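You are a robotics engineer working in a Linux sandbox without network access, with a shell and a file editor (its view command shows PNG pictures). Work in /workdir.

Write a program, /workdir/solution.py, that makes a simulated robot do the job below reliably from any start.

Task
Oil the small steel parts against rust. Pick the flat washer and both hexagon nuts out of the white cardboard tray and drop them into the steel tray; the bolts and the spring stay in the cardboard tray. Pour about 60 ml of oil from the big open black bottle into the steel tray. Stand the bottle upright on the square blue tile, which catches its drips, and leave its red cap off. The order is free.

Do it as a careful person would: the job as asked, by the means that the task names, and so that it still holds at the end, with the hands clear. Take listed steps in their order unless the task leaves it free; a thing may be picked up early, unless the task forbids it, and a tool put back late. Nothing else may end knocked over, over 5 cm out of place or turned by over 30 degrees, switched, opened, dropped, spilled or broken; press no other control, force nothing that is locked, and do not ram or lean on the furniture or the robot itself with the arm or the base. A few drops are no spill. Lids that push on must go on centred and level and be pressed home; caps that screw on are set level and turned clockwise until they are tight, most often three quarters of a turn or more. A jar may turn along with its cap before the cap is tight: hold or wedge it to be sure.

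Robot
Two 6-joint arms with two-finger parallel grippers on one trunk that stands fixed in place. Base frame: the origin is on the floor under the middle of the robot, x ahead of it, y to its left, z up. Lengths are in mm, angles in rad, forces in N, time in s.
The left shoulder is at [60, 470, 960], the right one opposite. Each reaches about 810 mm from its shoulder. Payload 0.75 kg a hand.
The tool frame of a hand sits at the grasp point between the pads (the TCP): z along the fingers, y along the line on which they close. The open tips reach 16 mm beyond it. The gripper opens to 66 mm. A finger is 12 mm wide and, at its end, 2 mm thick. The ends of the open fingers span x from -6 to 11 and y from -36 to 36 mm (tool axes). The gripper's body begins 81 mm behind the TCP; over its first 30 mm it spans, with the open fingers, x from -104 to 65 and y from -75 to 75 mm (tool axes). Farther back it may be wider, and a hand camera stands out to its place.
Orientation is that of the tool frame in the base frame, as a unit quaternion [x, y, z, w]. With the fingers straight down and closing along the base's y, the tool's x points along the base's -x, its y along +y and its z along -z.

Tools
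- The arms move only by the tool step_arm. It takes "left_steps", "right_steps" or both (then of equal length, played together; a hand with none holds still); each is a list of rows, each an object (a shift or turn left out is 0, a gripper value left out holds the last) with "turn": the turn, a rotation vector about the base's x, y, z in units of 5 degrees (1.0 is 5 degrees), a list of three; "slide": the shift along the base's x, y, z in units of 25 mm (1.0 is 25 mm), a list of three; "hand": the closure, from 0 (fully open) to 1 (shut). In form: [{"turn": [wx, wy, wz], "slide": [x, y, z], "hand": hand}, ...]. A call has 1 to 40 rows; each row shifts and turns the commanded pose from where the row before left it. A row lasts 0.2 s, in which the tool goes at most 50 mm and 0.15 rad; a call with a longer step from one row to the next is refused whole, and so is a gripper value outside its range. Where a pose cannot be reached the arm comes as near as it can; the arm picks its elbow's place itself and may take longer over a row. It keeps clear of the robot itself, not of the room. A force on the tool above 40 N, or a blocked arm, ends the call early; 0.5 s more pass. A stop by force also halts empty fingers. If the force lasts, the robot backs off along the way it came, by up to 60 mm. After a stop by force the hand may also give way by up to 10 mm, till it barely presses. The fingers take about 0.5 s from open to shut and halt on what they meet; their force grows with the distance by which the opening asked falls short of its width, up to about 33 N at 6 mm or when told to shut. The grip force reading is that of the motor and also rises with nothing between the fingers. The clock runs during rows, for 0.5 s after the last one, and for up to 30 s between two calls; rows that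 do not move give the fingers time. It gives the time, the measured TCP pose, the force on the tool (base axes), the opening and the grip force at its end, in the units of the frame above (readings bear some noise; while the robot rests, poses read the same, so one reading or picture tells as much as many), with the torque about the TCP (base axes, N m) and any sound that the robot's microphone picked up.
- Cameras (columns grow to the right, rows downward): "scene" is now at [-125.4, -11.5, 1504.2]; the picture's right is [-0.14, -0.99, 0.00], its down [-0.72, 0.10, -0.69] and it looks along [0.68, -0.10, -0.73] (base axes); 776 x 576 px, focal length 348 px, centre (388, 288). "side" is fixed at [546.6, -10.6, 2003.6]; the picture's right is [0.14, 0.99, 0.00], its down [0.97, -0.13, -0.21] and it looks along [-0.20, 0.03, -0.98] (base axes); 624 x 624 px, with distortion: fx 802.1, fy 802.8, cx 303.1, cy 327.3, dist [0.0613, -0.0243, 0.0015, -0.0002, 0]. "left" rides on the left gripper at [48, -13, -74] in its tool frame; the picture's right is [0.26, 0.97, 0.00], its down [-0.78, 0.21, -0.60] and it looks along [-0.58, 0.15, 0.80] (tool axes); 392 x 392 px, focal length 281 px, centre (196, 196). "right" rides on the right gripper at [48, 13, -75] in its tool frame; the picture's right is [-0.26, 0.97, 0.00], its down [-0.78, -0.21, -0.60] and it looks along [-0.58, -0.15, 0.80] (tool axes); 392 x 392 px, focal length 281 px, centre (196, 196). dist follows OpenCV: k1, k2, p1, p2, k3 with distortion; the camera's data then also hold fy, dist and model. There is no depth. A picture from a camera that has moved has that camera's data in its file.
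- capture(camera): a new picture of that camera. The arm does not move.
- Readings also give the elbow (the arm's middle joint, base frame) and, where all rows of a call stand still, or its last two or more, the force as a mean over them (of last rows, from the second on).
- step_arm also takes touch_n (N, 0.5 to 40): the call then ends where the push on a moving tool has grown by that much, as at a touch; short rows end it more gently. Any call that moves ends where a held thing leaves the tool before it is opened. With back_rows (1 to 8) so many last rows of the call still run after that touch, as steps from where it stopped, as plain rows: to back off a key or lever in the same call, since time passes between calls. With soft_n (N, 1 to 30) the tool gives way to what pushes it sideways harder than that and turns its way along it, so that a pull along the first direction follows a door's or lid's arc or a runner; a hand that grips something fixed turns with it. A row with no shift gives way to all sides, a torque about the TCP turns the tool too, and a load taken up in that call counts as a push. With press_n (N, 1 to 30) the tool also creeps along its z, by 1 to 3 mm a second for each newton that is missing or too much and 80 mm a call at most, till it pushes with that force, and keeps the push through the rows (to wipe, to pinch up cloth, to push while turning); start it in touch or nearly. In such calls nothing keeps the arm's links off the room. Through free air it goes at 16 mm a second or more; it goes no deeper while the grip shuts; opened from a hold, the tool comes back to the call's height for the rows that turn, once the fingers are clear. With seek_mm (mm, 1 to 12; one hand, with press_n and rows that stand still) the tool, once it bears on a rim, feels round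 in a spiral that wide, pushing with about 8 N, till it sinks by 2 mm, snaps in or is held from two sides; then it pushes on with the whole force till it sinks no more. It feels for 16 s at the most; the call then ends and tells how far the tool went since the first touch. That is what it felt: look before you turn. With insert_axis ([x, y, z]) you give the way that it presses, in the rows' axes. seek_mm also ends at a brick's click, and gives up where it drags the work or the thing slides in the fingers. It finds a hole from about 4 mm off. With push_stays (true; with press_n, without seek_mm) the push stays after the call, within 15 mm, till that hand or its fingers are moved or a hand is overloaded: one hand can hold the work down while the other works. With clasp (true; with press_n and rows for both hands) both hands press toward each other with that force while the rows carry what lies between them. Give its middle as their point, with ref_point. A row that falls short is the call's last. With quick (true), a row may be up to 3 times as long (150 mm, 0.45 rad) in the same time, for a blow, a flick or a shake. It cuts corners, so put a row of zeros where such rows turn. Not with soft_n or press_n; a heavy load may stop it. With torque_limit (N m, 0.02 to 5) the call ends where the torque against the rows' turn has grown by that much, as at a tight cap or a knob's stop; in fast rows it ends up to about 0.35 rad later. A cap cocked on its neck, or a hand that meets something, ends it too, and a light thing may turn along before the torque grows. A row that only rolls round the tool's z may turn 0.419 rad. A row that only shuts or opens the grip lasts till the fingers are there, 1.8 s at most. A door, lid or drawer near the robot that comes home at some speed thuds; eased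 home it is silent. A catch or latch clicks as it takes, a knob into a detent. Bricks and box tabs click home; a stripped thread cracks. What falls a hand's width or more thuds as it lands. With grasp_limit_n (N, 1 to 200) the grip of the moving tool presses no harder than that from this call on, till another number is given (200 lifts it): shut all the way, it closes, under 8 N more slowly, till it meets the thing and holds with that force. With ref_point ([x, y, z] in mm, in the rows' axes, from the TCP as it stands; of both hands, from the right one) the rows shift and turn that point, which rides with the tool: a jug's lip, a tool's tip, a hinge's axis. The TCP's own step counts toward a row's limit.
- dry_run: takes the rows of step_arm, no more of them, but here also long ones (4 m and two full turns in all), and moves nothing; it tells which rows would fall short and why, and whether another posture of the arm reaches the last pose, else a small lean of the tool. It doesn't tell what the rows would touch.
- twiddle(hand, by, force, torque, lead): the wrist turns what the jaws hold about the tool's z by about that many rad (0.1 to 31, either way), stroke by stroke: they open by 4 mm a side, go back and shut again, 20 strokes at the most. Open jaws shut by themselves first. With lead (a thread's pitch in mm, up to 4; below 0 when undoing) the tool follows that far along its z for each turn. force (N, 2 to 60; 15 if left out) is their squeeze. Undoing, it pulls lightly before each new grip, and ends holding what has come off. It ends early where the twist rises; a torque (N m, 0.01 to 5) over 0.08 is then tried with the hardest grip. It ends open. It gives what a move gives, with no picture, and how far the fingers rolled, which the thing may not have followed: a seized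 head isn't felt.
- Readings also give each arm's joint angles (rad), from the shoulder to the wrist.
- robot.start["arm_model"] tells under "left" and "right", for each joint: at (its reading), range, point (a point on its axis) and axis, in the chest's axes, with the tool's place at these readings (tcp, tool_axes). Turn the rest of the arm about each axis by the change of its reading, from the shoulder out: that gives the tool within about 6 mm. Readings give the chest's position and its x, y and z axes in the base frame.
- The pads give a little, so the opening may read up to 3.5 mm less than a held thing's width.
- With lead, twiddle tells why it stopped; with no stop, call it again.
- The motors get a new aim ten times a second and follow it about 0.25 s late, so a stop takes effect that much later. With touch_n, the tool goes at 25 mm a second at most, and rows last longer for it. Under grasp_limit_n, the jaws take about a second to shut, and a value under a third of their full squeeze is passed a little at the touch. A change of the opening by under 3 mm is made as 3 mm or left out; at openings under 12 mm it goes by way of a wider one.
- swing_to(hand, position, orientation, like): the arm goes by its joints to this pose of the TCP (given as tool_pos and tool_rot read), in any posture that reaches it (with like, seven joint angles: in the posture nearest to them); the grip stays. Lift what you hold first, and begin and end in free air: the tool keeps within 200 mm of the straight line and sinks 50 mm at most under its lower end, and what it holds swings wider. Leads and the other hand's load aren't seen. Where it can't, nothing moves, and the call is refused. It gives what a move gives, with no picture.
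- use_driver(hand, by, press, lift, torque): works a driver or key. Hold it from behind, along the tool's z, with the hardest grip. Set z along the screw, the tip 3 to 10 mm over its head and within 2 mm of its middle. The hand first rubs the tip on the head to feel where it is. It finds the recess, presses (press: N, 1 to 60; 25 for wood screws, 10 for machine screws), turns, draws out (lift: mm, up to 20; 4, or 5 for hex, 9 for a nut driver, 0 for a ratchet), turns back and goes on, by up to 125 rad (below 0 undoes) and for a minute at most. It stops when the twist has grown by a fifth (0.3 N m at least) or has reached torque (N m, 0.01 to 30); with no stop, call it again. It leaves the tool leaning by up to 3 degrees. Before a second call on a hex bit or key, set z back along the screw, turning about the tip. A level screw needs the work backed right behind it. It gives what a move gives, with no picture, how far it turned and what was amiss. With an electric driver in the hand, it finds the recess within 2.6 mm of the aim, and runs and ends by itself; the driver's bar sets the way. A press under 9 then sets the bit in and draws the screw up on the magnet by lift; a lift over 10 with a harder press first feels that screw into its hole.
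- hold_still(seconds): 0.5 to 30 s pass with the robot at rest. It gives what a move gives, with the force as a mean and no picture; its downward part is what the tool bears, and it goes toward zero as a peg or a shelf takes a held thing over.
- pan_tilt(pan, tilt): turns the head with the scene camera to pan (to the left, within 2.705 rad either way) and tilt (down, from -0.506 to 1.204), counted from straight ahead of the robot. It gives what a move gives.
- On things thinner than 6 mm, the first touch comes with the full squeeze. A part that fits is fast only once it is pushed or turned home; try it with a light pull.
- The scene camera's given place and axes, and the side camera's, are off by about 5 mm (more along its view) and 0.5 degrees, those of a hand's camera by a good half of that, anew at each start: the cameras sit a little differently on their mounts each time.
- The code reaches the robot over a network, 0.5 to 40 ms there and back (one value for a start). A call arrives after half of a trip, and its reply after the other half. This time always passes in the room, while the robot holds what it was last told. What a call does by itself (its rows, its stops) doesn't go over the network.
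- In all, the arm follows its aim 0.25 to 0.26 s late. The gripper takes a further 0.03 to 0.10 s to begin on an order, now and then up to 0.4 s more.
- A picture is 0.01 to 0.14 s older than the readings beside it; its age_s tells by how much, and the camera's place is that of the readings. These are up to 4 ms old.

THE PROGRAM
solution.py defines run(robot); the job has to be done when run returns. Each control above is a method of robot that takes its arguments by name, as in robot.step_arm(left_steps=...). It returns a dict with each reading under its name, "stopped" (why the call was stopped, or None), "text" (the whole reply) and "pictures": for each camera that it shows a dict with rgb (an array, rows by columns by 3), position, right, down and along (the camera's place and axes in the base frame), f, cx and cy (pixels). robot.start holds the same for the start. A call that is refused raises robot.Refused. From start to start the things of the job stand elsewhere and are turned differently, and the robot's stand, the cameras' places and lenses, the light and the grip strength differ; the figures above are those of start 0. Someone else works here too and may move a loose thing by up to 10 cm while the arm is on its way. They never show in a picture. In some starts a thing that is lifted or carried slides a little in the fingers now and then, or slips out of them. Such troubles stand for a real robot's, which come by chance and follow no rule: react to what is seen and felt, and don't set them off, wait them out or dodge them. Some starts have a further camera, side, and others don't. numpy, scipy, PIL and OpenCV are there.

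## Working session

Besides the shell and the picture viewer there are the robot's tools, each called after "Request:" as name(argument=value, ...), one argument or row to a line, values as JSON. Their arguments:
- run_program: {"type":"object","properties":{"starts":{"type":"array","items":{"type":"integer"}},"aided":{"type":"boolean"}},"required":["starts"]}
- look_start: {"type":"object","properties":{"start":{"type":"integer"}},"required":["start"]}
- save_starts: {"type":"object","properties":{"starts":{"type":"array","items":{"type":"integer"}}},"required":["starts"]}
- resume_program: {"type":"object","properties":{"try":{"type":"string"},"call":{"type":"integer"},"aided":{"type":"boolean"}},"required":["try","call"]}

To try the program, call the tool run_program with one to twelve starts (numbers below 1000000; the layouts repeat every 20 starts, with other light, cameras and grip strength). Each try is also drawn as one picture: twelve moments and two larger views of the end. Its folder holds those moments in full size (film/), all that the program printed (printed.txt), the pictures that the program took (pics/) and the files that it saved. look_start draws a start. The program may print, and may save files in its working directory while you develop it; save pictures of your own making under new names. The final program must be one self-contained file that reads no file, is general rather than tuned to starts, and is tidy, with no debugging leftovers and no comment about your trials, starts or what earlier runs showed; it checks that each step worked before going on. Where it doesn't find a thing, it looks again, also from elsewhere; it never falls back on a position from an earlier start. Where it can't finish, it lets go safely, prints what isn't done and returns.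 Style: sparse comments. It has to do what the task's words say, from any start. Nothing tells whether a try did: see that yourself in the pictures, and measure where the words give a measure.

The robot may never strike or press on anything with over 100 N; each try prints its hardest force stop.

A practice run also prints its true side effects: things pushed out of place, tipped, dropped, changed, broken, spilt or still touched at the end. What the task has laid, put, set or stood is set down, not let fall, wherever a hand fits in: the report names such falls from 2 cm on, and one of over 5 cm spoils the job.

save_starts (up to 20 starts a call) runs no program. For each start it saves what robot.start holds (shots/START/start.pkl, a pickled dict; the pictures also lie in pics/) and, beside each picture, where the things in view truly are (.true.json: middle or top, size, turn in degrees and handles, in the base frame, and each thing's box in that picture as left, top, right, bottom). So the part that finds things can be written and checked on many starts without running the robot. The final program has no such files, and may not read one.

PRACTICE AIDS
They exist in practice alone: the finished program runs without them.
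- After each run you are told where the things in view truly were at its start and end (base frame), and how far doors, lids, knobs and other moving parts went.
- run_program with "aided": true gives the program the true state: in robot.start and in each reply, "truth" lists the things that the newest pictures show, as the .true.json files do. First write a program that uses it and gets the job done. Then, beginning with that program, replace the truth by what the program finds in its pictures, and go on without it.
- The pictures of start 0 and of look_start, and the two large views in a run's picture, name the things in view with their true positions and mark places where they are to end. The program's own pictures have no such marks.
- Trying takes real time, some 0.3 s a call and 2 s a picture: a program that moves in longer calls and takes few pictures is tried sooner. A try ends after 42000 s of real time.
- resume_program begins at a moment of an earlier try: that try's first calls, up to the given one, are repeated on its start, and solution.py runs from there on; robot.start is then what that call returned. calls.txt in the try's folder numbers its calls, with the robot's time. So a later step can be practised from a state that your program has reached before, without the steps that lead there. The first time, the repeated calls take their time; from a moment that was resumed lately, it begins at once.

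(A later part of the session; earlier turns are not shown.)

```bash
cd /workdir; cat > summ.py <<'E'
import pickle,json,glob
for i in range(20):
    s=pickle.load(open(f'shots/{i}/start.pkl','rb'))
    T={}
    for f in glob.glob(f'shots/{i}/pics/*.true.json'):
        for t in json.load(open(f))['things']:
            T[(t['name'],tuple(t['centre']))]=t
    print('==',i,list(s['pictures']),'L',s['left_tool_pos'],'R',s['right_tool_pos'],s['head pan, tilt'],s['chest position'], s['pictures']['scene']['f'],s['pictures']['left']['f'], s['pictures']['scene']['rgb'].shape,s['pictures']['left']['rgb'].shape)
    for k in sorted(T):
        t=T[k]
        if 'catch' in t['name']: continue
        print('   ',t['name'],t['centre'],t.get('size'),t.get('yaw'),t.get('tilt') or '',t.get('foot_top_z'))
E
python3 summ.py
```

```text
== 0 ['scene', 'right', 'left', 'side'] L [289.0, 206.4, 1202.0] R [300.0, -470.0, 1157.5] [-0.14, 0.813] [0.1, -0.0, 960.0] 347.7 281.3 (576, 776, 3) (392, 392, 3)
    30 mm spring [369.0, 143.0, 921.0] [30.0, 14.0, 14.0] -88.0  [914.0, 928.0]
    M10 nut [347.0, 101.0, 918.0] [19.0, 16.0, 8.0] -85.0  [914.0, 922.0]
    M10 nut [363.0, 209.0, 918.0] [19.0, 16.0, 8.0] -86.0  [914.0, 922.0]
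    M10 washer [370.0, 179.0, 915.0] [28.0, 28.0, 2.0] -83.0  [914.0, 916.0]
    M6 x 20 bolt [349.0, 70.0, 920.0] [24.0, 10.0, 11.0] -81.0  [914.0, 925.0]
    M8 x 30 bolt [503.0, 179.0, 962.0] [35.0, 13.0, 15.0] 177.0  [954.0, 969.0]
    M8 x 40 bolt [337.0, 193.0, 921.0] [45.0, 13.0, 15.0] -80.0  [914.0, 929.0]
    M8 x 40 bolt [345.0, 139.0, 921.0] [45.0, 13.0, 15.0] -80.0  [914.0, 929.0]
    bit case lid [500.0, 359.0, 1033.0] None None  None
    cardboard parts tray [380.0, 130.0, 930.0] [200.0, 110.0, 40.0] -84.0  [910.0, 950.0]
    lid [450.0, 310.0, 921.0] [40.0, 40.0, 22.0] -180.0  [910.0, 932.0]
    motor oil bottle [543.0, -85.0, 1021.0] [117.0, 58.0, 223.0] -148.0  [910.0, 1133.0]
    steel parts tray [540.0, 130.0, 973.0] [270.0, 170.0, 45.0] 180.0  [950.0, 996.0]
    wall tile [367.0, -124.0, 914.0] [150.0, 150.0, 8.0] 12.0  [910.0, 918.0]
== 1 ['scene', 'right', 'left', 'side'] L [300.0, 470.3, 1157.5] R [300.2, -470.4, 1157.1] [-0.215, 0.761] [0.1, -0.1, 960.0] 326.4 281.3 (576, 776, 3) (392, 392, 3)
    M10 nut [297.0, 51.0, 918.0] [19.0, 16.0, 8.0] -85.0  [914.0, 922.0]
    M10 nut [313.0, 159.0, 918.0] [19.0, 16.0, 8.0] -86.0  [914.0, 922.0]
    M10 washer [320.0, 129.0, 915.0] [28.0, 28.0, 2.0] -83.0  [914.0, 916.0]
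    M8 x 40 bolt [287.0, 143.0, 921.0] [45.0, 13.0, 15.0] -80.0  [914.0, 929.0]
    bit case [450.0, 374.0, 1052.0] [62.0, 260.0, 284.0] -90.0  [910.0, 1194.0]
    bit case lid [450.0, 309.0, 1033.0] None None  None
    brake pad [470.0, 647.0, 915.0] [80.0, 34.0, 11.0] -180.0  [910.0, 921.0]
    lid [400.0, 260.0, 921.0] [40.0, 40.0, 22.0] -180.0  [910.0, 932.0]
    motor oil bottle [500.0, -184.0, 1021.0] [117.0, 58.0, 223.0] 161.0  [910.0, 1133.0]
    oil filter [350.0, 590.0, 945.0] [68.0, 68.0, 70.0] -180.0  [910.0, 980.0]
    planter trough [548.0, -470.0, 985.0] [400.0, 170.0, 150.0] -90.0  [910.0, 1060.0]
    steel parts tray [490.0, 80.0, 973.0] [270.0, 170.0, 45.0] 180.0  [950.0, 996.0]
    threadlock bottle [350.0, 700.0, 945.0] [31.0, 31.0, 70.0] -180.0  [910.0, 980.0]
    wall tile [332.0, -167.0, 914.0] [150.0, 150.0, 8.0] 168.0  [910.0, 918.0]
== 2 ['scene', 'right', 'left', 'side'] L [300.2, 470.6, 1157.5] R [300.2, -470.1, 1157.1] [0.136, 0.845] [0.1, 0.0, 959.9] 308.8 281.3 (576, 776, 3) (392, 392, 3)
    M10 nut [297.0, 51.0, 918.0] [19.0, 16.0, 8.0] -85.0  [914.0, 922.0]
    M10 nut [313.0, 159.0, 918.0] [19.0, 16.0, 8.0] -86.0  [914.0, 922.0]
    M10 washer [320.0, 129.0, 915.0] [28.0, 28.0, 2.0] -83.0  [914.0, 916.0]
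    M8 x 40 bolt [287.0, 143.0, 921.0] [45.0, 13.0, 15.0] -80.0  [914.0, 929.0]
    bit case [450.0, 374.0, 1052.0] [62.0, 260.0, 284.0] -90.0  [910.0, 1194.0]
    bit case lid [450.0, 309.0, 1033.0] None None  None
    brake pad [470.0, 647.0, 915.0] [80.0, 34.0, 11.0] -180.0  [910.0, 921.0]
    lid [400.0, 260.0, 921.0] [40.0, 40.0, 22.0] -180.0  [910.0, 932.0]
    motor oil bottle [479.0, -160.0, 1021.0] [117.0, 58.0, 223.0] -139.0  [910.0, 1133.0]
    oil filter [350.0, 590.0, 945.0] [68.0, 68.0, 70.0] -180.0  [910.0, 980.0]
    planter trough [548.0, -470.0, 985.0] [400.0, 170.0, 150.0] -90.0  [910.0, 1060.0]
    steel parts tray [490.0, 80.0, 973.0] [270.0, 170.0, 45.0] 180.0  [950.0, 996.0]
    threadlock bottle [350.0, 700.0, 945.0] [31.0, 31.0, 70.0] -180.0  [910.0, 980.0]
    wall tile [306.0, -177.0, 914.0] [150.0, 150.0, 8.0] -177.0  [910.0, 918.0]
== 3 ['scene', 'right', 'left', 'side'] L [300.6, 470.5, 1158.0] R [300.2, -469.6, 1157.8] [0.068, 0.735] [0.0, -0.1, 960.1] 372.9 281.3 (576, 776, 3) (392, 392, 3)
    M10 nut [313.0, 159.0, 918.0] [19.0, 16.0, 8.0] -86.0  [914.0, 922.0]
    M10 washer [320.0, 129.0, 915.0] [28.0, 28.0, 2.0] -83.0  [914.0, 916.0]
    M8 x 30 bolt [453.0, 129.0, 962.0] [35.0, 13.0, 15.0] 177.0  [954.0, 969.0]
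    bit case [450.0, 374.0, 1052.0] [62.0, 260.0, 284.0] -90.0  [910.0, 1194.0]
    bit case lid [450.0, 309.0, 1033.0] None None  None
    brake pad [470.0, 647.0, 915.0] [80.0, 34.0, 11.0] -180.0  [910.0, 921.0]
    grease tin [350.0, 850.0, 957.0] [100.0, 100.0, 95.0] -180.0  [910.0, 1005.0]
    lid [400.0, 260.0, 921.0] [40.0, 40.0, 22.0] -180.0  [910.0, 932.0]
    motor oil bottle [511.0, -106.0, 1021.0] [117.0, 58.0, 223.0] -72.0  [910.0, 1133.0]
    oil filter [350.0, 590.0, 945.0] [68.0, 68.0, 70.0] -180.0  [910.0, 980.0]
    planter trough [548.0, -470.0, 985.0] [400.0, 170.0, 150.0] -90.0  [910.0, 1060.0]
    steel parts tray [490.0, 80.0, 973.0] [270.0, 170.0, 45.0] 180.0  [950.0, 996.0]
    threadlock bottle [350.0, 700.0, 945.0] [31.0, 31.0, 70.0] -180.0  [910.0, 980.0]
    wall tile [346.0, -198.0, 914.0] [150.0, 150.0, 8.0] 169.0  [910.0, 918.0]
== 4 ['scene', 'right', 'left', 'side'] L [254.6, 138.7, 1202.2] R [300.0, -469.7, 1157.9] [0.038, 0.855] [0.1, -0.1, 959.9] 360.0 281.3 (576, 776, 3) (392, 392, 3)
    30 mm spring [319.0, 143.0, 921.0] [30.0, 14.0, 14.0] -88.0  [914.0, 928.0]
    42 mm ball bearing [497.0, 163.0, 961.0] [42.0, 42.0, 13.0] 177.0  [954.0, 967.0]
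    M10 nut [297.0, 101.0, 918.0] [19.0, 16.0, 8.0] -85.0  [914.0, 922.0]
    M10 nut [313.0, 209.0, 918.0] [19.0, 16.0, 8.0] -86.0  [914.0, 922.0]
    M10 washer [320.0, 179.0, 915.0] [28.0, 28.0, 2.0] -83.0  [914.0, 916.0]
    M6 x 20 bolt [299.0, 70.0, 920.0] [24.0, 10.0, 11.0] -81.0  [914.0, 925.0]
    M8 x 30 bolt [453.0, 179.0, 962.0] [35.0, 13.0, 15.0] 177.0  [954.0, 969.0]
    M8 x 40 bolt [287.0, 193.0, 921.0] [45.0, 13.0, 15.0] -80.0  [914.0, 929.0]
    M8 x 40 bolt [295.0, 139.0, 921.0] [45.0, 13.0, 15.0] -80.0  [914.0, 929.0]
    bit case lid [450.0, 359.0, 1033.0] None None  None
    cardboard parts tray [330.0, 130.0, 930.0] [200.0, 110.0, 40.0] -84.0  [910.0, 950.0]
    motor oil bottle [537.0, -149.0, 1021.0] [117.0, 58.0, 223.0] -31.0  [910.0, 1133.0]
    planter trough [548.0, -420.0, 985.0] [400.0, 170.0, 150.0] -90.0  [910.0, 1060.0]
    steel parts tray [490.0, 130.0, 973.0] [270.0, 170.0, 45.0] 180.0  [950.0, 996.0]
    wall tile [327.0, -161.0, 914.0] [150.0, 150.0, 8.0] 4.0  [910.0, 918.0]
== 5 ['scene', 'right', 'left', 'side'] L [273.6, 226.4, 1202.5] R [300.1, -470.8, 1157.0] [-0.25, 0.717] [0.0, 0.0, 960.2] 308.3 281.3 (576, 776, 3) (392, 392, 3)
    30 mm spring [319.0, 143.0, 921.0] [30.0, 14.0, 14.0] -88.0  [914.0, 928.0]
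    M10 nut [297.0, 101.0, 918.0] [19.0, 16.0, 8.0] -85.0  [914.0, 922.0]
    M10 nut [313.0, 209.0, 918.0] [19.0, 16.0, 8.0] -86.0  [914.0, 922.0]
    M10 washer [320.0, 179.0, 915.0] [28.0, 28.0, 2.0] -83.0  [914.0, 916.0]
    M8 x 30 bolt [453.0, 179.0, 962.0] [35.0, 13.0, 15.0] 177.0  [954.0, 969.0]
    M8 x 40 bolt [287.0, 193.0, 921.0] [45.0, 13.0, 15.0] -80.0  [914.0, 929.0]
    M8 x 40 bolt [295.0, 139.0, 921.0] [45.0, 13.0, 15.0] -80.0  [914.0, 929.0]
    bit case lid [450.0, 359.0, 1033.0] None None  None
    cardboard parts tray [330.0, 130.0, 930.0] [200.0, 110.0, 40.0] -84.0  [910.0, 950.0]
    lid [400.0, 310.0, 921.0] [40.0, 40.0, 22.0] -180.0  [910.0, 932.0]
    motor oil bottle [493.0, -70.0, 1021.0] [117.0, 58.0, 223.0] -86.0  [910.0, 1133.0]
    planter trough [548.0, -420.0, 985.0] [400.0, 170.0, 150.0] -90.0  [910.0, 1060.0]
    steel parts tray [490.0, 130.0, 973.0] [270.0, 170.0, 45.0] 180.0  [950.0, 996.0]
    wall tile [313.0, -128.0, 914.0] [150.0, 150.0, 8.0] 76.0  [910.0, 918.0]
== 6 ['scene', 'right', 'left', 'side'] L [300.4, 470.0, 1157.9] R [300.1, -470.3, 1157.4] [-0.152, 0.733] [-0.0, 0.0, 959.9] 320.4 281.3 (576, 776, 3) (392, 392, 3)
    M10 nut [297.0, 51.0, 918.0] [19.0, 16.0, 8.0] -85.0  [914.0, 922.0]
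    M10 nut [313.0, 159.0, 918.0] [19.0, 16.0, 8.0] -86.0  [914.0, 922.0]
    M10 washer [320.0, 129.0, 915.0] [28.0, 28.0, 2.0] -83.0  [914.0, 916.0]
    M8 x 40 bolt [287.0, 143.0, 921.0] [45.0, 13.0, 15.0] -80.0  [914.0, 929.0]
    bit case [450.0, 374.0, 1052.0] [62.0, 260.0, 284.0] -90.0  [910.0, 1194.0]
    bit case lid [450.0, 309.0, 1033.0] None None  None
    brake pad [470.0, 647.0, 915.0] [80.0, 34.0, 11.0] -180.0  [910.0, 921.0]
    lid [400.0, 260.0, 921.0] [40.0, 40.0, 22.0] -180.0  [910.0, 932.0]
    motor oil bottle [541.0, -194.0, 1021.0] [117.0, 58.0, 223.0] 76.0  [910.0, 1133.0]
    oil filter [350.0, 590.0, 945.0] [68.0, 68.0, 70.0] -180.0  [910.0, 980.0]
    planter trough [548.0, -470.0, 985.0] [400.0, 170.0, 150.0] -90.0  [910.0, 1060.0]
    steel parts tray [490.0, 80.0, 973.0] [270.0, 170.0, 45.0] 180.0  [950.0, 996.0]
    threadlock bottle [350.0, 700.0, 945.0] [31.0, 31.0, 70.0] -180.0  [910.0, 980.0]
    wall tile [322.0, -220.0, 914.0] [150.0, 150.0, 8.0] -163.0  [910.0, 918.0]
== 7 ['scene', 'right', 'left', 'side'] L [300.3, 470.2, 1157.3] R [299.9, -469.6, 1157.7] [-0.29, 0.653] [-0.1, 0.1, 960.2] 350.7 281.3 (576, 776, 3) (392, 392, 3)
    M10 nut [297.0, 51.0, 918.0] [19.0, 16.0, 8.0] -85.0  [914.0, 922.0]
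    M10 nut [313.0, 159.0, 918.0] [19.0, 16.0, 8.0] -86.0  [914.0, 922.0]
    M10 washer [320.0, 129.0, 915.0] [28.0, 28.0, 2.0] -83.0  [914.0, 916.0]
    M8 x 40 bolt [287.0, 143.0, 921.0] [45.0, 13.0, 15.0] -80.0  [914.0, 929.0]
    bit case [450.0, 374.0, 1052.0] [62.0, 260.0, 284.0] -90.0  [910.0, 1194.0]
    bit case lid [450.0, 309.0, 1033.0] None None  None
    brake pad [470.0, 647.0, 915.0] [80.0, 34.0, 11.0] -180.0  [910.0, 921.0]
    lid [400.0, 260.0, 921.0] [40.0, 40.0, 22.0] -180.0  [910.0, 932.0]
    motor oil bottle [550.0, -181.0, 1021.0] [117.0, 58.0, 223.0] -67.0  [910.0, 1133.0]
    oil filter [350.0, 590.0, 945.0] [68.0, 68.0, 70.0] -180.0  [910.0, 980.0]
    planter trough [548.0, -470.0, 985.0] [400.0, 170.0, 150.0] -90.0  [910.0, 1060.0]
    steel parts tray [490.0, 80.0, 973.0] [270.0, 170.0, 45.0] 180.0  [950.0, 996.0]
    threadlock bottle [350.0, 700.0, 945.0] [31.0, 31.0, 70.0] -180.0  [910.0, 980.0]
    wall tile [325.0, -144.0, 914.0] [150.0, 150.0, 8.0] 73.0  [910.0, 918.0]
== 8 ['scene', 'right', 'left', 'side'] L [300.0, 469.7, 1157.1] R [300.1, -470.0, 1157.2] [0.112, 0.752] [-0.1, -0.1, 960.0] 303.0 281.3 (576, 776, 3) (392, 392, 3)
    M10 nut [297.0, 51.0, 918.0] [19.0, 16.0, 8.0] -85.0  [914.0, 922.0]
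    M10 nut [313.0, 159.0, 918.0] [19.0, 16.0, 8.0] -86.0  [914.0, 922.0]
    M10 washer [320.0, 129.0, 915.0] [28.0, 28.0, 2.0] -83.0  [914.0, 916.0]
    M8 x 40 bolt [287.0, 143.0, 921.0] [45.0, 13.0, 15.0] -80.0  [914.0, 929.0]
    bit case [450.0, 374.0, 1052.0] [62.0, 260.0, 284.0] -90.0  [910.0, 1194.0]
    bit case lid [450.0, 309.0, 1033.0] None None  None
    brake pad [470.0, 647.0, 915.0] [80.0, 34.0, 11.0] -180.0  [910.0, 921.0]
    lid [400.0, 260.0, 921.0] [40.0, 40.0, 22.0] -180.0  [910.0, 932.0]
    motor oil bottle [513.0, -154.0, 1021.0] [117.0, 58.0, 223.0] -72.0  [910.0, 1133.0]
    oil filter [350.0, 590.0, 945.0] [68.0, 68.0, 70.0] -180.0  [910.0, 980.0]
    planter trough [548.0, -470.0, 985.0] [400.0, 170.0, 150.0] -90.0  [910.0, 1060.0]
    steel parts tray [490.0, 80.0, 973.0] [270.0, 170.0, 45.0] 180.0  [950.0, 996.0]
    threadlock bottle [350.0, 700.0, 945.0] [31.0, 31.0, 70.0] -180.0  [910.0, 980.0]
    wall tile [353.0, -182.0, 914.0] [150.0, 150.0, 8.0] -179.0  [910.0, 918.0]
== 9 ['scene', 'right', 'left', 'side'] L [282.9, 213.2, 1201.6] R [300.4, -470.1, 1157.5] [0.145, 0.826] [0.1, -0.1, 960.0] 320.4 281.3 (576, 776, 3) (392, 392, 3)
    30 mm spring [319.0, 143.0, 921.0] [30.0, 14.0, 14.0] -88.0  [914.0, 928.0]
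    M10 nut [297.0, 101.0, 918.0] [19.0, 16.0, 8.0] -85.0  [914.0, 922.0]
    M10 nut [313.0, 209.0, 918.0] [19.0, 16.0, 8.0] -86.0  [914.0, 922.0]
    M10 washer [320.0, 179.0, 915.0] [28.0, 28.0, 2.0] -83.0  [914.0, 916.0]
    M8 x 30 bolt [453.0, 179.0, 962.0] [35.0, 13.0, 15.0] 177.0  [954.0, 969.0]
    M8 x 40 bolt [287.0, 193.0, 921.0] [45.0, 13.0, 15.0] -80.0  [914.0, 929.0]
    M8 x 40 bolt [295.0, 139.0, 921.0] [45.0, 13.0, 15.0] -80.0  [914.0, 929.0]
    bit case lid [458.0, 354.0, 1033.0] None None  None
    cardboard parts tray [330.0, 130.0, 930.0] [200.0, 110.0, 40.0] -84.0  [910.0, 950.0]
    lid [400.0, 310.0, 921.0] [40.0, 40.0, 22.0] -180.0  [910.0, 932.0]
    motor oil bottle [503.0, -65.0, 1021.0] [117.0, 58.0, 223.0] 168.0  [910.0, 1133.0]
    planter trough [548.0, -420.0, 985.0] [400.0, 170.0, 150.0] -90.0  [910.0, 1060.0]
    steel parts tray [490.0, 130.0, 973.0] [270.0, 170.0, 45.0] 180.0  [950.0, 996.0]
    wall tile [317.0, -157.0, 914.0] [150.0, 150.0, 8.0] -170.0  [910.0, 918.0]
== 10 ['scene', 'right', 'left', 'side'] L [253.5, 143.0, 1202.1] R [300.0, -469.9, 1157.5] [0.002, 0.773] [0.0, 0.1, 960.1] 358.4 281.3 (576, 776, 3) (392, 392, 3)
    30 mm spring [319.0, 93.0, 921.0] [30.0, 14.0, 14.0] -88.0  [914.0, 928.0]
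    M10 nut [297.0, 51.0, 918.0] [19.0, 16.0, 8.0] -85.0  [914.0, 922.0]
    M10 nut [313.0, 159.0, 918.0] [19.0, 16.0, 8.0] -86.0  [914.0, 922.0]
    M10 washer [320.0, 129.0, 915.0] [28.0, 28.0, 2.0] -83.0  [914.0, 916.0]
    M6 x 20 bolt [299.0, 20.0, 920.0] [24.0, 10.0, 11.0] -81.0  [914.0, 925.0]
    M8 x 30 bolt [453.0, 129.0, 962.0] [35.0, 13.0, 15.0] 177.0  [954.0, 969.0]
    M8 x 40 bolt [287.0, 143.0, 921.0] [45.0, 13.0, 15.0] -80.0  [914.0, 929.0]
    M8 x 40 bolt [295.0, 89.0, 921.0] [45.0, 13.0, 15.0] -80.0  [914.0, 929.0]
    bit case lid [450.0, 309.0, 1033.0] None None  None
    cardboard parts tray [330.0, 80.0, 930.0] [200.0, 110.0, 40.0] -84.0  [910.0, 950.0]
    lid [400.0, 260.0, 921.0] [40.0, 40.0, 22.0] -180.0  [910.0, 932.0]
    motor oil bottle [492.0, -115.0, 1021.0] [117.0, 58.0, 223.0] -74.0  [910.0, 1133.0]
    planter trough [548.0, -470.0, 985.0] [400.0, 170.0, 150.0] -90.0  [910.0, 1060.0]
    steel parts tray [490.0, 80.0, 973.0] [270.0, 170.0, 45.0] 180.0  [950.0, 996.0]
    wall tile [319.0, -251.0, 914.0] [150.0, 150.0, 8.0] 179.0  [910.0, 918.0]
== 11 ['scene', 'right', 'left', 'side'] L [299.9, 469.7, 1157.5] R [300.4, -470.0, 1157.5] [-0.124, 0.782] [-0.1, 0.2, 959.8] 318.2 281.3 (576, 776, 3) (392, 392, 3)
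    M10 nut [297.0, 51.0, 918.0] [19.0, 16.0, 8.0] -85.0  [914.0, 922.0]
    M10 nut [313.0, 159.0, 918.0] [19.0, 16.0, 8.0] -86.0  [914.0, 922.0]
    M10 washer [320.0, 129.0, 915.0] [28.0, 28.0, 2.0] -83.0  [914.0, 916.0]
    M8 x 40 bolt [287.0, 143.0, 921.0] [45.0, 13.0, 15.0] -80.0  [914.0, 929.0]
    bit case [450.0, 374.0, 1052.0] [62.0, 260.0, 284.0] -90.0  [910.0, 1194.0]
    bit case lid [450.0, 309.0, 1033.0] None None  None
    brake pad [470.0, 647.0, 915.0] [80.0, 34.0, 11.0] -180.0  [910.0, 921.0]
    lid [400.0, 260.0, 921.0] [40.0, 40.0, 22.0] -180.0  [910.0, 932.0]
    motor oil bottle [499.0, -82.0, 1021.0] [117.0, 58.0, 223.0] 159.0  [910.0, 1133.0]
    oil filter [350.0, 590.0, 945.0] [68.0, 68.0, 70.0] -180.0  [910.0, 980.0]
    planter trough [548.0, -470.0, 985.0] [400.0, 170.0, 150.0] -90.0  [910.0, 1060.0]
    steel parts tray [490.0, 80.0, 973.0] [270.0, 170.0, 45.0] 180.0  [950.0, 996.0]
    threadlock bottle [350.0, 700.0, 945.0] [31.0, 31.0, 70.0] -180.0  [910.0, 980.0]
    wall tile [325.0, -182.0, 914.0] [150.0, 150.0, 8.0] -3.0  [910.0, 918.0]
== 12 ['scene', 'right', 'left', 'side'] L [251.0, 146.4, 1202.6] R [300.4, -469.5, 1158.0] [-0.162, 0.845] [-0.1, -0.1, 960.0] 316.9 281.3 (576, 776, 3) (392, 392, 3)
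    30 mm spring [319.0, 93.0, 921.0] [30.0, 14.0, 14.0] -88.0  [914.0, 928.0]
    M10 nut [297.0, 51.0, 918.0] [19.0, 16.0, 8.0] -85.0  [914.0, 922.0]
    M10 nut [313.0, 159.0, 918.0] [19.0, 16.0, 8.0] -86.0  [914.0, 922.0]
    M10 washer [320.0, 129.0, 915.0] [28.0, 28.0, 2.0] -83.0  [914.0, 916.0]
    M6 x 20 bolt [299.0, 20.0, 920.0] [24.0, 10.0, 11.0] -81.0  [914.0, 925.0]
    M8 x 30 bolt [453.0, 129.0, 962.0] [35.0, 13.0, 15.0] 177.0  [954.0, 969.0]
    M8 x 40 bolt [287.0, 143.0, 921.0] [45.0, 13.0, 15.0] -80.0  [914.0, 929.0]
    M8 x 40 bolt [295.0, 89.0, 921.0] [45.0, 13.0, 15.0] -80.0  [914.0, 929.0]
    bit case lid [450.0, 309.0, 1033.0] None None  None
    cardboard parts tray [330.0, 80.0, 930.0] [200.0, 110.0, 40.0] -84.0  [910.0, 950.0]
    lid [400.0, 260.0, 921.0] [40.0, 40.0, 22.0] -180.0  [910.0, 932.0]
    motor oil bottle [600.0, -166.0, 1021.0] [117.0, 58.0, 223.0] -33.0  [910.0, 1133.0]
    planter trough [548.0, -470.0, 985.0] [400.0, 170.0, 150.0] -90.0  [910.0, 1060.0]
    steel parts tray [490.0, 80.0, 973.0] [270.0, 170.0, 45.0] 180.0  [950.0, 996.0]
    wall tile [315.0, -234.0, 914.0] [150.0, 150.0, 8.0] 85.0  [910.0, 918.0]
== 13 ['scene', 'right', 'left', 'side'] L [256.4, 136.3, 1202.2] R [300.3, -470.2, 1157.7] [-0.147, 0.632] [0.0, -0.1, 959.9] 290.2 281.3 (576, 776, 3) (392, 392, 3)
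    30 mm spring [319.0, 93.0, 921.0] [30.0, 14.0, 14.0] -88.0  [914.0, 928.0]
    M10 nut [297.0, 51.0, 918.0] [19.0, 16.0, 8.0] -85.0  [914.0, 922.0]
    M10 nut [313.0, 159.0, 918.0] [19.0, 16.0, 8.0] -86.0  [914.0, 922.0]
    M10 washer [320.0, 129.0, 915.0] [28.0, 28.0, 2.0] -83.0  [914.0, 916.0]
    M6 x 20 bolt [299.0, 20.0, 920.0] [24.0, 10.0, 11.0] -81.0  [914.0, 925.0]
    M8 x 30 bolt [453.0, 129.0, 962.0] [35.0, 13.0, 15.0] 177.0  [954.0, 969.0]
    M8 x 40 bolt [287.0, 143.0, 921.0] [45.0, 13.0, 15.0] -80.0  [914.0, 929.0]
    M8 x 40 bolt [295.0, 89.0, 921.0] [45.0, 13.0, 15.0] -80.0  [914.0, 929.0]
    bit case lid [450.0, 309.0, 1033.0] None None  None
    cardboard parts tray [330.0, 80.0, 930.0] [200.0, 110.0, 40.0] -84.0  [910.0, 950.0]
    lid [400.0, 260.0, 921.0] [40.0, 40.0, 22.0] -180.0  [910.0, 932.0]
    motor oil bottle [577.0, -185.0, 1021.0] [117.0, 58.0, 223.0] -32.0  [910.0, 1133.0]
    planter trough [548.0, -470.0, 985.0] [400.0, 170.0, 150.0] -90.0  [910.0, 1060.0]
    steel parts tray [490.0, 80.0, 973.0] [270.0, 170.0, 45.0] 180.0  [950.0, 996.0]
    wall tile [321.0, -158.0, 914.0] [150.0, 150.0, 8.0] 51.0  [910.0, 918.0]
== 14 ['scene', 'right', 'left', 'side'] L [300.1, 469.6, 1157.5] R [300.4, -469.5, 1157.4] [-0.22, 0.599] [-0.0, -0.1, 960.0] 327.4 281.3 (576, 776, 3) (392, 392, 3)
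    M10 nut [297.0, 51.0, 918.0] [19.0, 16.0, 8.0] -85.0  [914.0, 922.0]
    M10 nut [313.0, 159.0, 918.0] [19.0, 16.0, 8.0] -86.0  [914.0, 922.0]
    M10 washer [320.0, 129.0, 915.0] [28.0, 28.0, 2.0] -83.0  [914.0, 916.0]
    M8 x 40 bolt [287.0, 143.0, 921.0] [45.0, 13.0, 15.0] -80.0  [914.0, 929.0]
    bit case [450.0, 374.0, 1052.0] [62.0, 260.0, 284.0] -90.0  [910.0, 1194.0]
    bit case lid [450.0, 309.0, 1033.0] None None  None
    brake pad [470.0, 647.0, 915.0] [80.0, 34.0, 11.0] -180.0  [910.0, 921.0]
    lid [400.0, 260.0, 921.0] [40.0, 40.0, 22.0] -180.0  [910.0, 932.0]
    motor oil bottle [575.0, -184.0, 1021.0] [117.0, 58.0, 223.0] 13.0  [910.0, 1133.0]
    oil filter [350.0, 590.0, 945.0] [68.0, 68.0, 70.0] -180.0  [910.0, 980.0]
    planter trough [548.0, -470.0, 985.0] [400.0, 170.0, 150.0] -90.0  [910.0, 1060.0]
    steel parts tray [490.0, 80.0, 973.0] [270.0, 170.0, 45.0] 180.0  [950.0, 996.0]
    threadlock bottle [350.0, 700.0, 945.0] [31.0, 31.0, 70.0] -180.0  [910.0, 980.0]
    wall tile [347.0, -263.0, 914.0] [150.0, 150.0, 8.0] 169.0  [910.0, 918.0]
== 15 ['scene', 'right', 'left', 'side'] L [299.9, 469.3, 1157.8] R [300.1, -469.9, 1157.9] [0.093, 0.808] [0.2, 0.1, 959.9] 310.0 281.3 (576, 776, 3) (392, 392, 3)
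    M10 nut [297.0, 51.0, 918.0] [19.0, 16.0, 8.0] -85.0  [914.0, 922.0]
    M10 nut [313.0, 159.0, 918.0] [19.0, 16.0, 8.0] -86.0  [914.0, 922.0]
    M10 washer [320.0, 129.0, 915.0] [28.0, 28.0, 2.0] -83.0  [914.0, 916.0]
    M8 x 40 bolt [287.0, 143.0, 921.0] [45.0, 13.0, 15.0] -80.0  [914.0, 929.0]
    bit case [450.0, 374.0, 1052.0] [62.0, 260.0, 284.0] -90.0  [910.0, 1194.0]
    bit case lid [450.0, 309.0, 1033.0] None None  None
    brake pad [470.0, 647.0, 915.0] [80.0, 34.0, 11.0] -180.0  [910.0, 921.0]
    lid [400.0, 260.0, 921.0] [40.0, 40.0, 22.0] -180.0  [910.0, 932.0]
    motor oil bottle [482.0, -209.0, 1021.0] [117.0, 58.0, 223.0] 1.0  [910.0, 1133.0]
    oil filter [350.0, 590.0, 945.0] [68.0, 68.0, 70.0] -180.0  [910.0, 980.0]
    planter trough [548.0, -470.0, 985.0] [400.0, 170.0, 150.0] -90.0  [910.0, 1060.0]
    steel parts tray [490.0, 80.0, 973.0] [270.0, 170.0, 45.0] 180.0  [950.0, 996.0]
    threadlock bottle [350.0, 700.0, 945.0] [31.0, 31.0, 70.0] -180.0  [910.0, 980.0]
    wall tile [330.0, -130.0, 914.0] [150.0, 150.0, 8.0] -180.0  [910.0, 918.0]
== 16 ['scene', 'right', 'left', 'side'] L [300.1, 470.3, 1157.5] R [300.4, -470.2, 1157.6] [-0.246, 0.822] [0.0, 0.0, 960.0] 289.1 281.3 (576, 776, 3) (392, 392, 3)
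    M10 nut [297.0, 51.0, 918.0] [19.0, 16.0, 8.0] -85.0  [914.0, 922.0]
    M10 nut [313.0, 159.0, 918.0] [19.0, 16.0, 8.0] -86.0  [914.0, 922.0]
    M10 washer [320.0, 129.0, 915.0] [28.0, 28.0, 2.0] -83.0  [914.0, 916.0]
    M8 x 40 bolt [287.0, 143.0, 921.0] [45.0, 13.0, 15.0] -80.0  [914.0, 929.0]
    bit case [450.0, 374.0, 1052.0] [62.0, 260.0, 284.0] -90.0  [910.0, 1194.0]
    bit case lid [450.0, 309.0, 1033.0] None None  None
    brake pad [470.0, 647.0, 915.0] [80.0, 34.0, 11.0] -180.0  [910.0, 921.0]
    lid [400.0, 260.0, 921.0] [40.0, 40.0, 22.0] -180.0  [910.0, 932.0]
    motor oil bottle [529.0, -217.0, 1021.0] [117.0, 58.0, 223.0] -5.0  [910.0, 1133.0]
    oil filter [350.0, 590.0, 945.0] [68.0, 68.0, 70.0] -180.0  [910.0, 980.0]
    planter trough [548.0, -470.0, 985.0] [400.0, 170.0, 150.0] -90.0  [910.0, 1060.0]
    steel parts tray [490.0, 80.0, 973.0] [270.0, 170.0, 45.0] 180.0  [950.0, 996.0]
    threadlock bottle [350.0, 700.0, 945.0] [31.0, 31.0, 70.0] -180.0  [910.0, 980.0]
    wall tile [324.0, -226.0, 914.0] [150.0, 150.0, 8.0] -104.0  [910.0, 918.0]
== 17 ['scene', 'right', 'left', 'side'] L [300.2, 469.7, 1157.3] R [300.0, -470.6, 1157.2] [-0.183, 0.798] [-0.0, -0.0, 960.1] 376.2 281.3 (576, 776, 3) (392, 392, 3)
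    M10 nut [297.0, 51.0, 918.0] [19.0, 16.0, 8.0] -85.0  [914.0, 922.0]
    M10 nut [313.0, 159.0, 918.0] [19.0, 16.0, 8.0] -86.0  [914.0, 922.0]
    M10 washer [320.0, 129.0, 915.0] [28.0, 28.0, 2.0] -83.0  [914.0, 916.0]
    M8 x 40 bolt [287.0, 143.0, 921.0] [45.0, 13.0, 15.0] -80.0  [914.0, 929.0]
    bit case [450.0, 374.0, 1052.0] [62.0, 260.0, 284.0] -90.0  [910.0, 1194.0]
    bit case lid [450.0, 309.0, 1033.0] None None  None
    brake pad [470.0, 647.0, 915.0] [80.0, 34.0, 11.0] -180.0  [910.0, 921.0]
    lid [400.0, 260.0, 921.0] [40.0, 40.0, 22.0] -180.0  [910.0, 932.0]
    motor oil bottle [505.0, -162.0, 1021.0] [117.0, 58.0, 223.0] -98.0  [910.0, 1133.0]
    oil filter [350.0, 590.0, 945.0] [68.0, 68.0, 70.0] -180.0  [910.0, 980.0]
    planter trough [548.0, -470.0, 985.0] [400.0, 170.0, 150.0] -90.0  [910.0, 1060.0]
    steel parts tray [490.0, 80.0, 973.0] [270.0, 170.0, 45.0] 180.0  [950.0, 996.0]
    threadlock bottle [350.0, 700.0, 945.0] [31.0, 31.0, 70.0] -180.0  [910.0, 980.0]
    wall tile [346.0, -199.0, 914.0] [150.0, 150.0, 8.0] 96.0  [910.0, 918.0]
== 18 ['scene', 'right', 'left', 'side'] L [297.6, 192.5, 1201.9] R [300.2, -469.9, 1157.0] [0.145, 0.665] [0.2, 0.3, 960.0] 345.5 281.3 (576, 776, 3) (392, 392, 3)
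    30 mm spring [319.0, 93.0, 921.0] [30.0, 14.0, 14.0] -88.0  [914.0, 928.0]
    M10 nut [297.0, 51.0, 918.0] [19.0, 16.0, 8.0] -85.0  [914.0, 922.0]
    M10 nut [313.0, 159.0, 918.0] [19.0, 16.0, 8.0] -86.0  [914.0, 922.0]
    M10 washer [320.0, 129.0, 915.0] [28.0, 28.0, 2.0] -83.0  [914.0, 916.0]
    M8 x 30 bolt [453.0, 129.0, 962.0] [35.0, 13.0, 15.0] 177.0  [954.0, 969.0]
    M8 x 40 bolt [287.0, 143.0, 921.0] [45.0, 13.0, 15.0] -80.0  [914.0, 929.0]
    M8 x 40 bolt [295.0, 89.0, 921.0] [45.0, 13.0, 15.0] -80.0  [914.0, 929.0]
    bit case [450.0, 374.0, 1052.0] [62.0, 260.0, 284.0] -90.0  [910.0, 1194.0]
    bit case lid [450.0, 309.0, 1033.0] None None  None
    cardboard parts tray [330.0, 80.0, 930.0] [200.0, 110.0, 40.0] -84.0  [910.0, 950.0]
    lid [400.0, 260.0, 921.0] [40.0, 40.0, 22.0] -180.0  [910.0, 932.0]
    motor oil bottle [522.0, -114.0, 1021.0] [117.0, 58.0, 223.0] -109.0  [910.0, 1133.0]
    steel parts tray [490.0, 80.0, 973.0] [270.0, 170.0, 45.0] 180.0  [950.0, 996.0]
    wall tile [319.0, -151.0, 914.0] [150.0, 150.0, 8.0] 174.0  [910.0, 918.0]
== 19 ['scene', 'right', 'left', 'side'] L [300.4, 469.7, 1157.7] R [300.5, -469.6, 1157.3] [0.016, 0.674] [-0.1, -0.1, 960.1] 318.9 281.3 (576, 776, 3) (392, 392, 3)
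    M10 nut [297.0, 51.0, 918.0] [19.0, 16.0, 8.0] -85.0  [914.0, 922.0]
    M10 nut [313.0, 159.0, 918.0] [19.0, 16.0, 8.0] -86.0  [914.0, 922.0]
    M10 washer [320.0, 129.0, 915.0] [28.0, 28.0, 2.0] -83.0  [914.0, 916.0]
    M8 x 40 bolt [287.0, 143.0, 921.0] [45.0, 13.0, 15.0] -80.0  [914.0, 929.0]
    bit case [450.0, 374.0, 1052.0] [62.0, 260.0, 284.0] -90.0  [910.0, 1194.0]
    bit case lid [450.0, 309.0, 1033.0] None None  None
    brake pad [470.0, 647.0, 915.0] [80.0, 34.0, 11.0] -180.0  [910.0, 921.0]
    lid [400.0, 260.0, 921.0] [40.0, 40.0, 22.0] -180.0  [910.0, 932.0]
    motor oil bottle [523.0, -176.0, 1021.0] [117.0, 58.0, 223.0] -38.0  [910.0, 1133.0]
    oil filter [350.0, 590.0, 945.0] [68.0, 68.0, 70.0] -180.0  [910.0, 980.0]
    planter trough [548.0, -470.0, 985.0] [400.0, 170.0, 150.0] -90.0  [910.0, 1060.0]
    steel parts tray [490.0, 80.0, 973.0] [270.0, 170.0, 45.0] 180.0  [950.0, 996.0]
    threadlock bottle [350.0, 700.0, 945.0] [31.0, 31.0, 70.0] -180.0  [910.0, 980.0]
    wall tile [318.0, -203.0, 914.0] [150.0, 150.0, 8.0] -23.0  [910.0, 918.0]
```

```bash
cd /workdir; mkdir -p v; python3 -c "
import cv2,numpy as np
for g in range(5):
    ims=[cv2.imread(f'shots/{i}/pics/000_scene.png') for i in range(g*4,g*4+4)]
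    ims=[cv2.resize(m,(776,576)) for m in ims]
    cv2.imwrite(f'v/sc{g}.png',np.vstack([np.hstack(ims[:2]),np.hstack(ims[2:])]))
"
```

```text
(no output)
```

View /workdir/v/sc0.png

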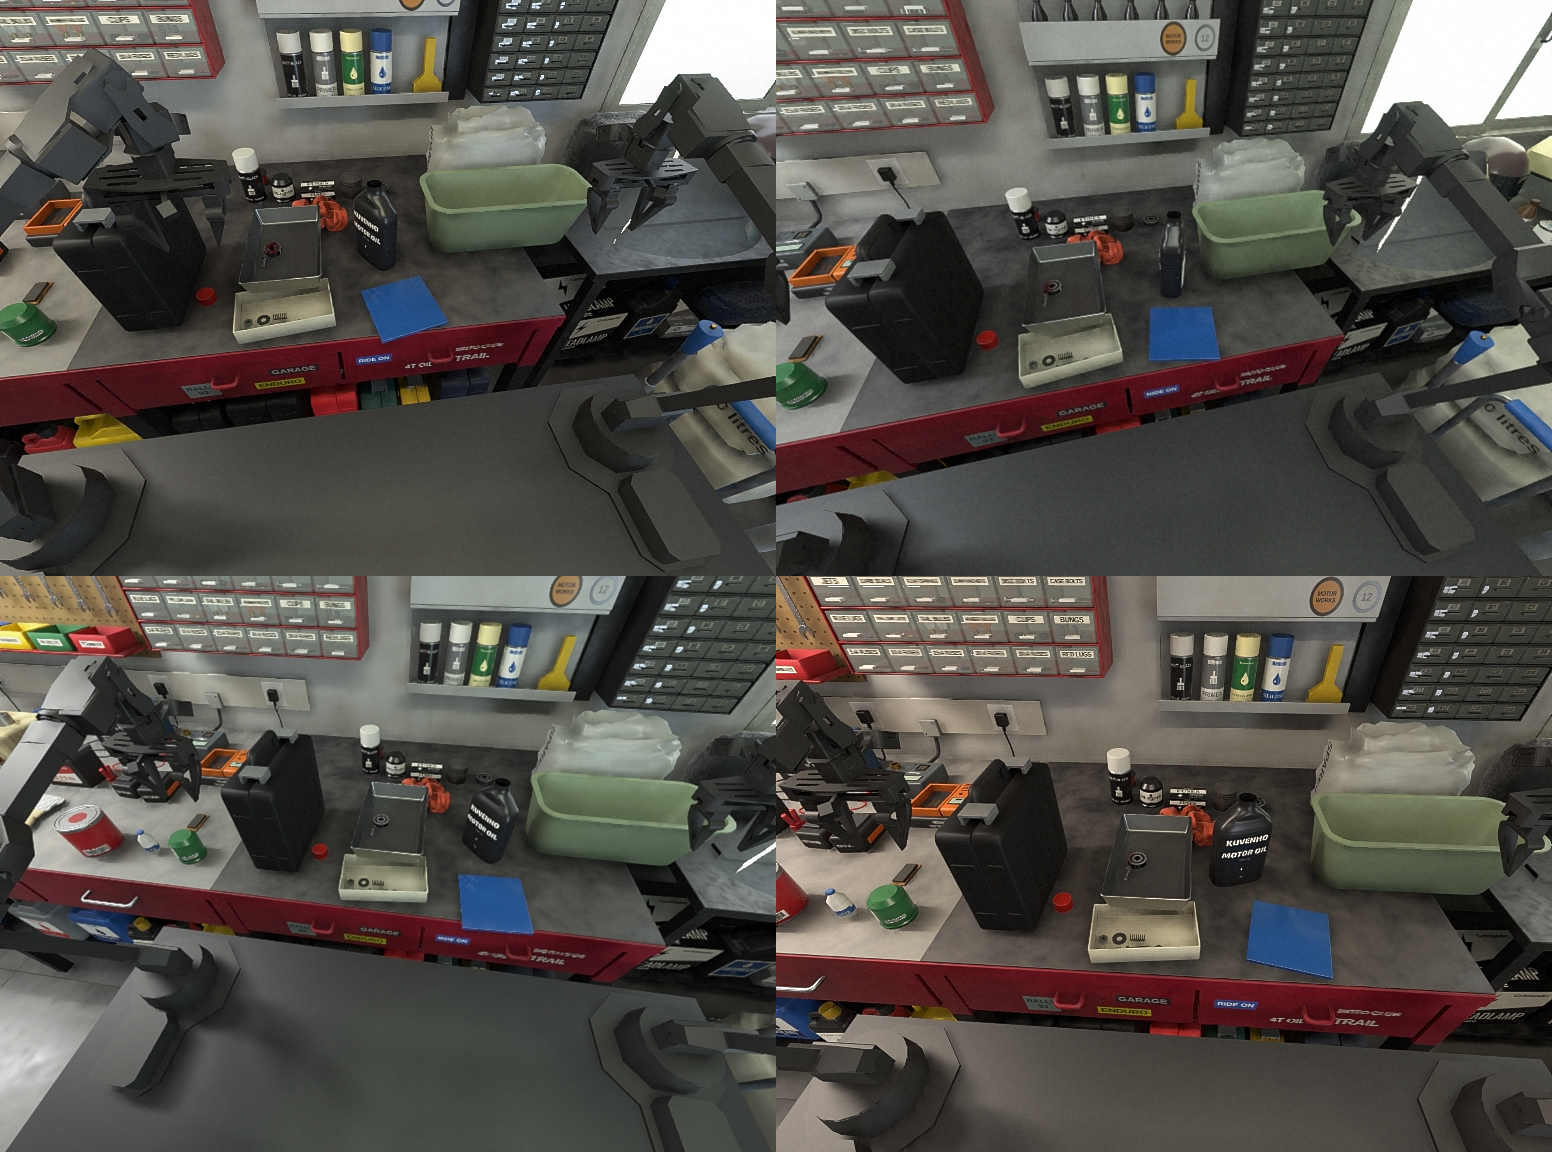

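```bash
cd /workdir; python3 -c "
import cv2,numpy as np
ims=[cv2.imread(f'shots/{i}/pics/000_side.png') for i in range(20)]
print([m.shape for m in ims])
ims=[cv2.resize(m,(400,400)) for m in ims]
cv2.imwrite('v/side.png',np.vstack([np.hstack(ims[k*5:k*5+5]) for k in range(4)]))
import json
for i in range(20):
  d=json.load(open(f'shots/{i}/pics/000_side.json')); e=json.load(open(f'shots/{i}/pics/000_scene.json'));print(i,d['position'],d['along'],d['f'],d.get('dist'),'|',e['position'],e.get('dist'))
"
```

```text
[(624, 624, 3), (624, 624, 3), (624, 624, 3), (624, 624, 3), (624, 624, 3), (624, 624, 3), (624, 624, 3), (624, 624, 3), (624, 624, 3), (624, 624, 3), (624, 624, 3), (624, 624, 3), (624, 624, 3), (624, 624, 3), (624, 624, 3), (624, 624, 3), (624, 624, 3), (624, 624, 3), (624, 624, 3), (624, 624, 3)]
0 [546.6, -10.6, 2003.6] [-0.2047, 0.0284, -0.9784] 802.1 [0.0613, -0.0243, 0.0015, -0.0002, 0] | [-125.4, -11.5, 1504.2] None
1 [251.8, 527.0, 1869.9] [0.096, -0.6039, -0.7913] 761.6 [0.0613, -0.0243, 0.0015, -0.0002, 0] | [-123.9, -18.1, 1508.6] None
2 [343.8, -902.3, 1323.4] [-0.0674, 0.9597, -0.2728] 773.2 [0.0613, -0.0243, 0.0015, -0.0002, 0] | [-127.0, 10.9, 1501.6] None
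3 [-6.0, -813.2, 1375.9] [0.3527, 0.8686, -0.3481] 779.7 [0.0613, -0.0243, 0.0015, -0.0002, 0] | [-121.1, 5.9, 1510.8] None
4 [762.7, -1258.6, 1460.2] [-0.3182, 0.9094, -0.2679] 859.0 [0.0613, -0.0243, 0.0015, -0.0002, 0] | [-126.8, 3.1, 1500.9] None
5 [563.8, -963.2, 1372.3] [-0.249, 0.9289, -0.2741] 814.7 [0.0613, -0.0243, 0.0015, -0.0002, 0] | [-122.8, -21.5, 1512.3] None
6 [190.4, 599.1, 1799.9] [0.1657, -0.6625, -0.7306] 751.5 [0.0613, -0.0243, 0.0015, -0.0002, 0] | [-121.7, -13.1, 1510.9] None
7 [541.0, -872.5, 1332.3] [-0.2438, 0.9316, -0.2696] 752.9 [0.0613, -0.0243, 0.0015, -0.0002, 0] | [-121.2, -25.6, 1518.1] None
8 [446.8, -77.5, 2031.3] [-0.1667, 0.0731, -0.9833] 804.4 [0.0613, -0.0243, 0.0015, -0.0002, 0] | [-122.2, 9.6, 1509.3] None
9 [519.6, -949.7, 1464.3] [-0.1509, 0.916, -0.3717] 859.0 [0.0613, -0.0243, 0.0015, -0.0002, 0] | [-126.0, 11.8, 1503.3] None
10 [-127.6, -1207.9, 1543.8] [0.298, 0.8847, -0.3585] 859.0 [0.0613, -0.0243, 0.0015, -0.0002, 0] | [-122.6, 0.2, 1507.5] None
11 [511.7, -97.1, 2022.8] [-0.2392, 0.0881, -0.967] 846.3 [0.0613, -0.0243, 0.0015, -0.0002, 0] | [-123.6, -10.3, 1506.9] None
12 [574.4, -1272.9, 1579.0] [-0.1132, 0.9194, -0.3766] 859.0 [0.0613, -0.0243, 0.0015, -0.0002, 0] | [-127.3, -13.1, 1501.6] None
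13 [385.4, -988.7, 1397.9] [0.0007, 0.9474, -0.32] 859.0 [0.0613, -0.0243, 0.0015, -0.0002, 0] | [-117.8, -13.1, 1519.9] None
14 [516.7, -83.8, 2023.6] [-0.19, 0.0199, -0.9816] 723.3 [0.0613, -0.0243, 0.0015, -0.0002, 0] | [-117.8, -20.0, 1523.0] None
15 [527.3, -135.5, 2012.8] [-0.2222, 0.1518, -0.9631] 775.1 [0.0613, -0.0243, 0.0015, -0.0002, 0] | [-124.6, 7.6, 1504.7] None
16 [403.5, -879.2, 1383.1] [-0.1041, 0.9268, -0.3608] 684.3 [0.0613, -0.0243, 0.0015, -0.0002, 0] | [-127.4, -19.9, 1503.5] None
17 [416.1, -886.2, 1355.0] [-0.1233, 0.9405, -0.3167] 785.7 [0.0613, -0.0243, 0.0015, -0.0002, 0] | [-125.2, -15.2, 1505.5] None
18 [159.3, -989.3, 1280.5] [0.1444, 0.9645, -0.2211] 859.0 [0.0613, -0.0243, 0.0015, -0.0002, 0] | [-118.9, 12.8, 1516.9] None
19 [634.6, -845.5, 1343.6] [-0.3431, 0.8925, -0.2928] 714.7 [0.0613, -0.0243, 0.0015, -0.0002, 0] | [-118.3, 1.4, 1516.1] None
```

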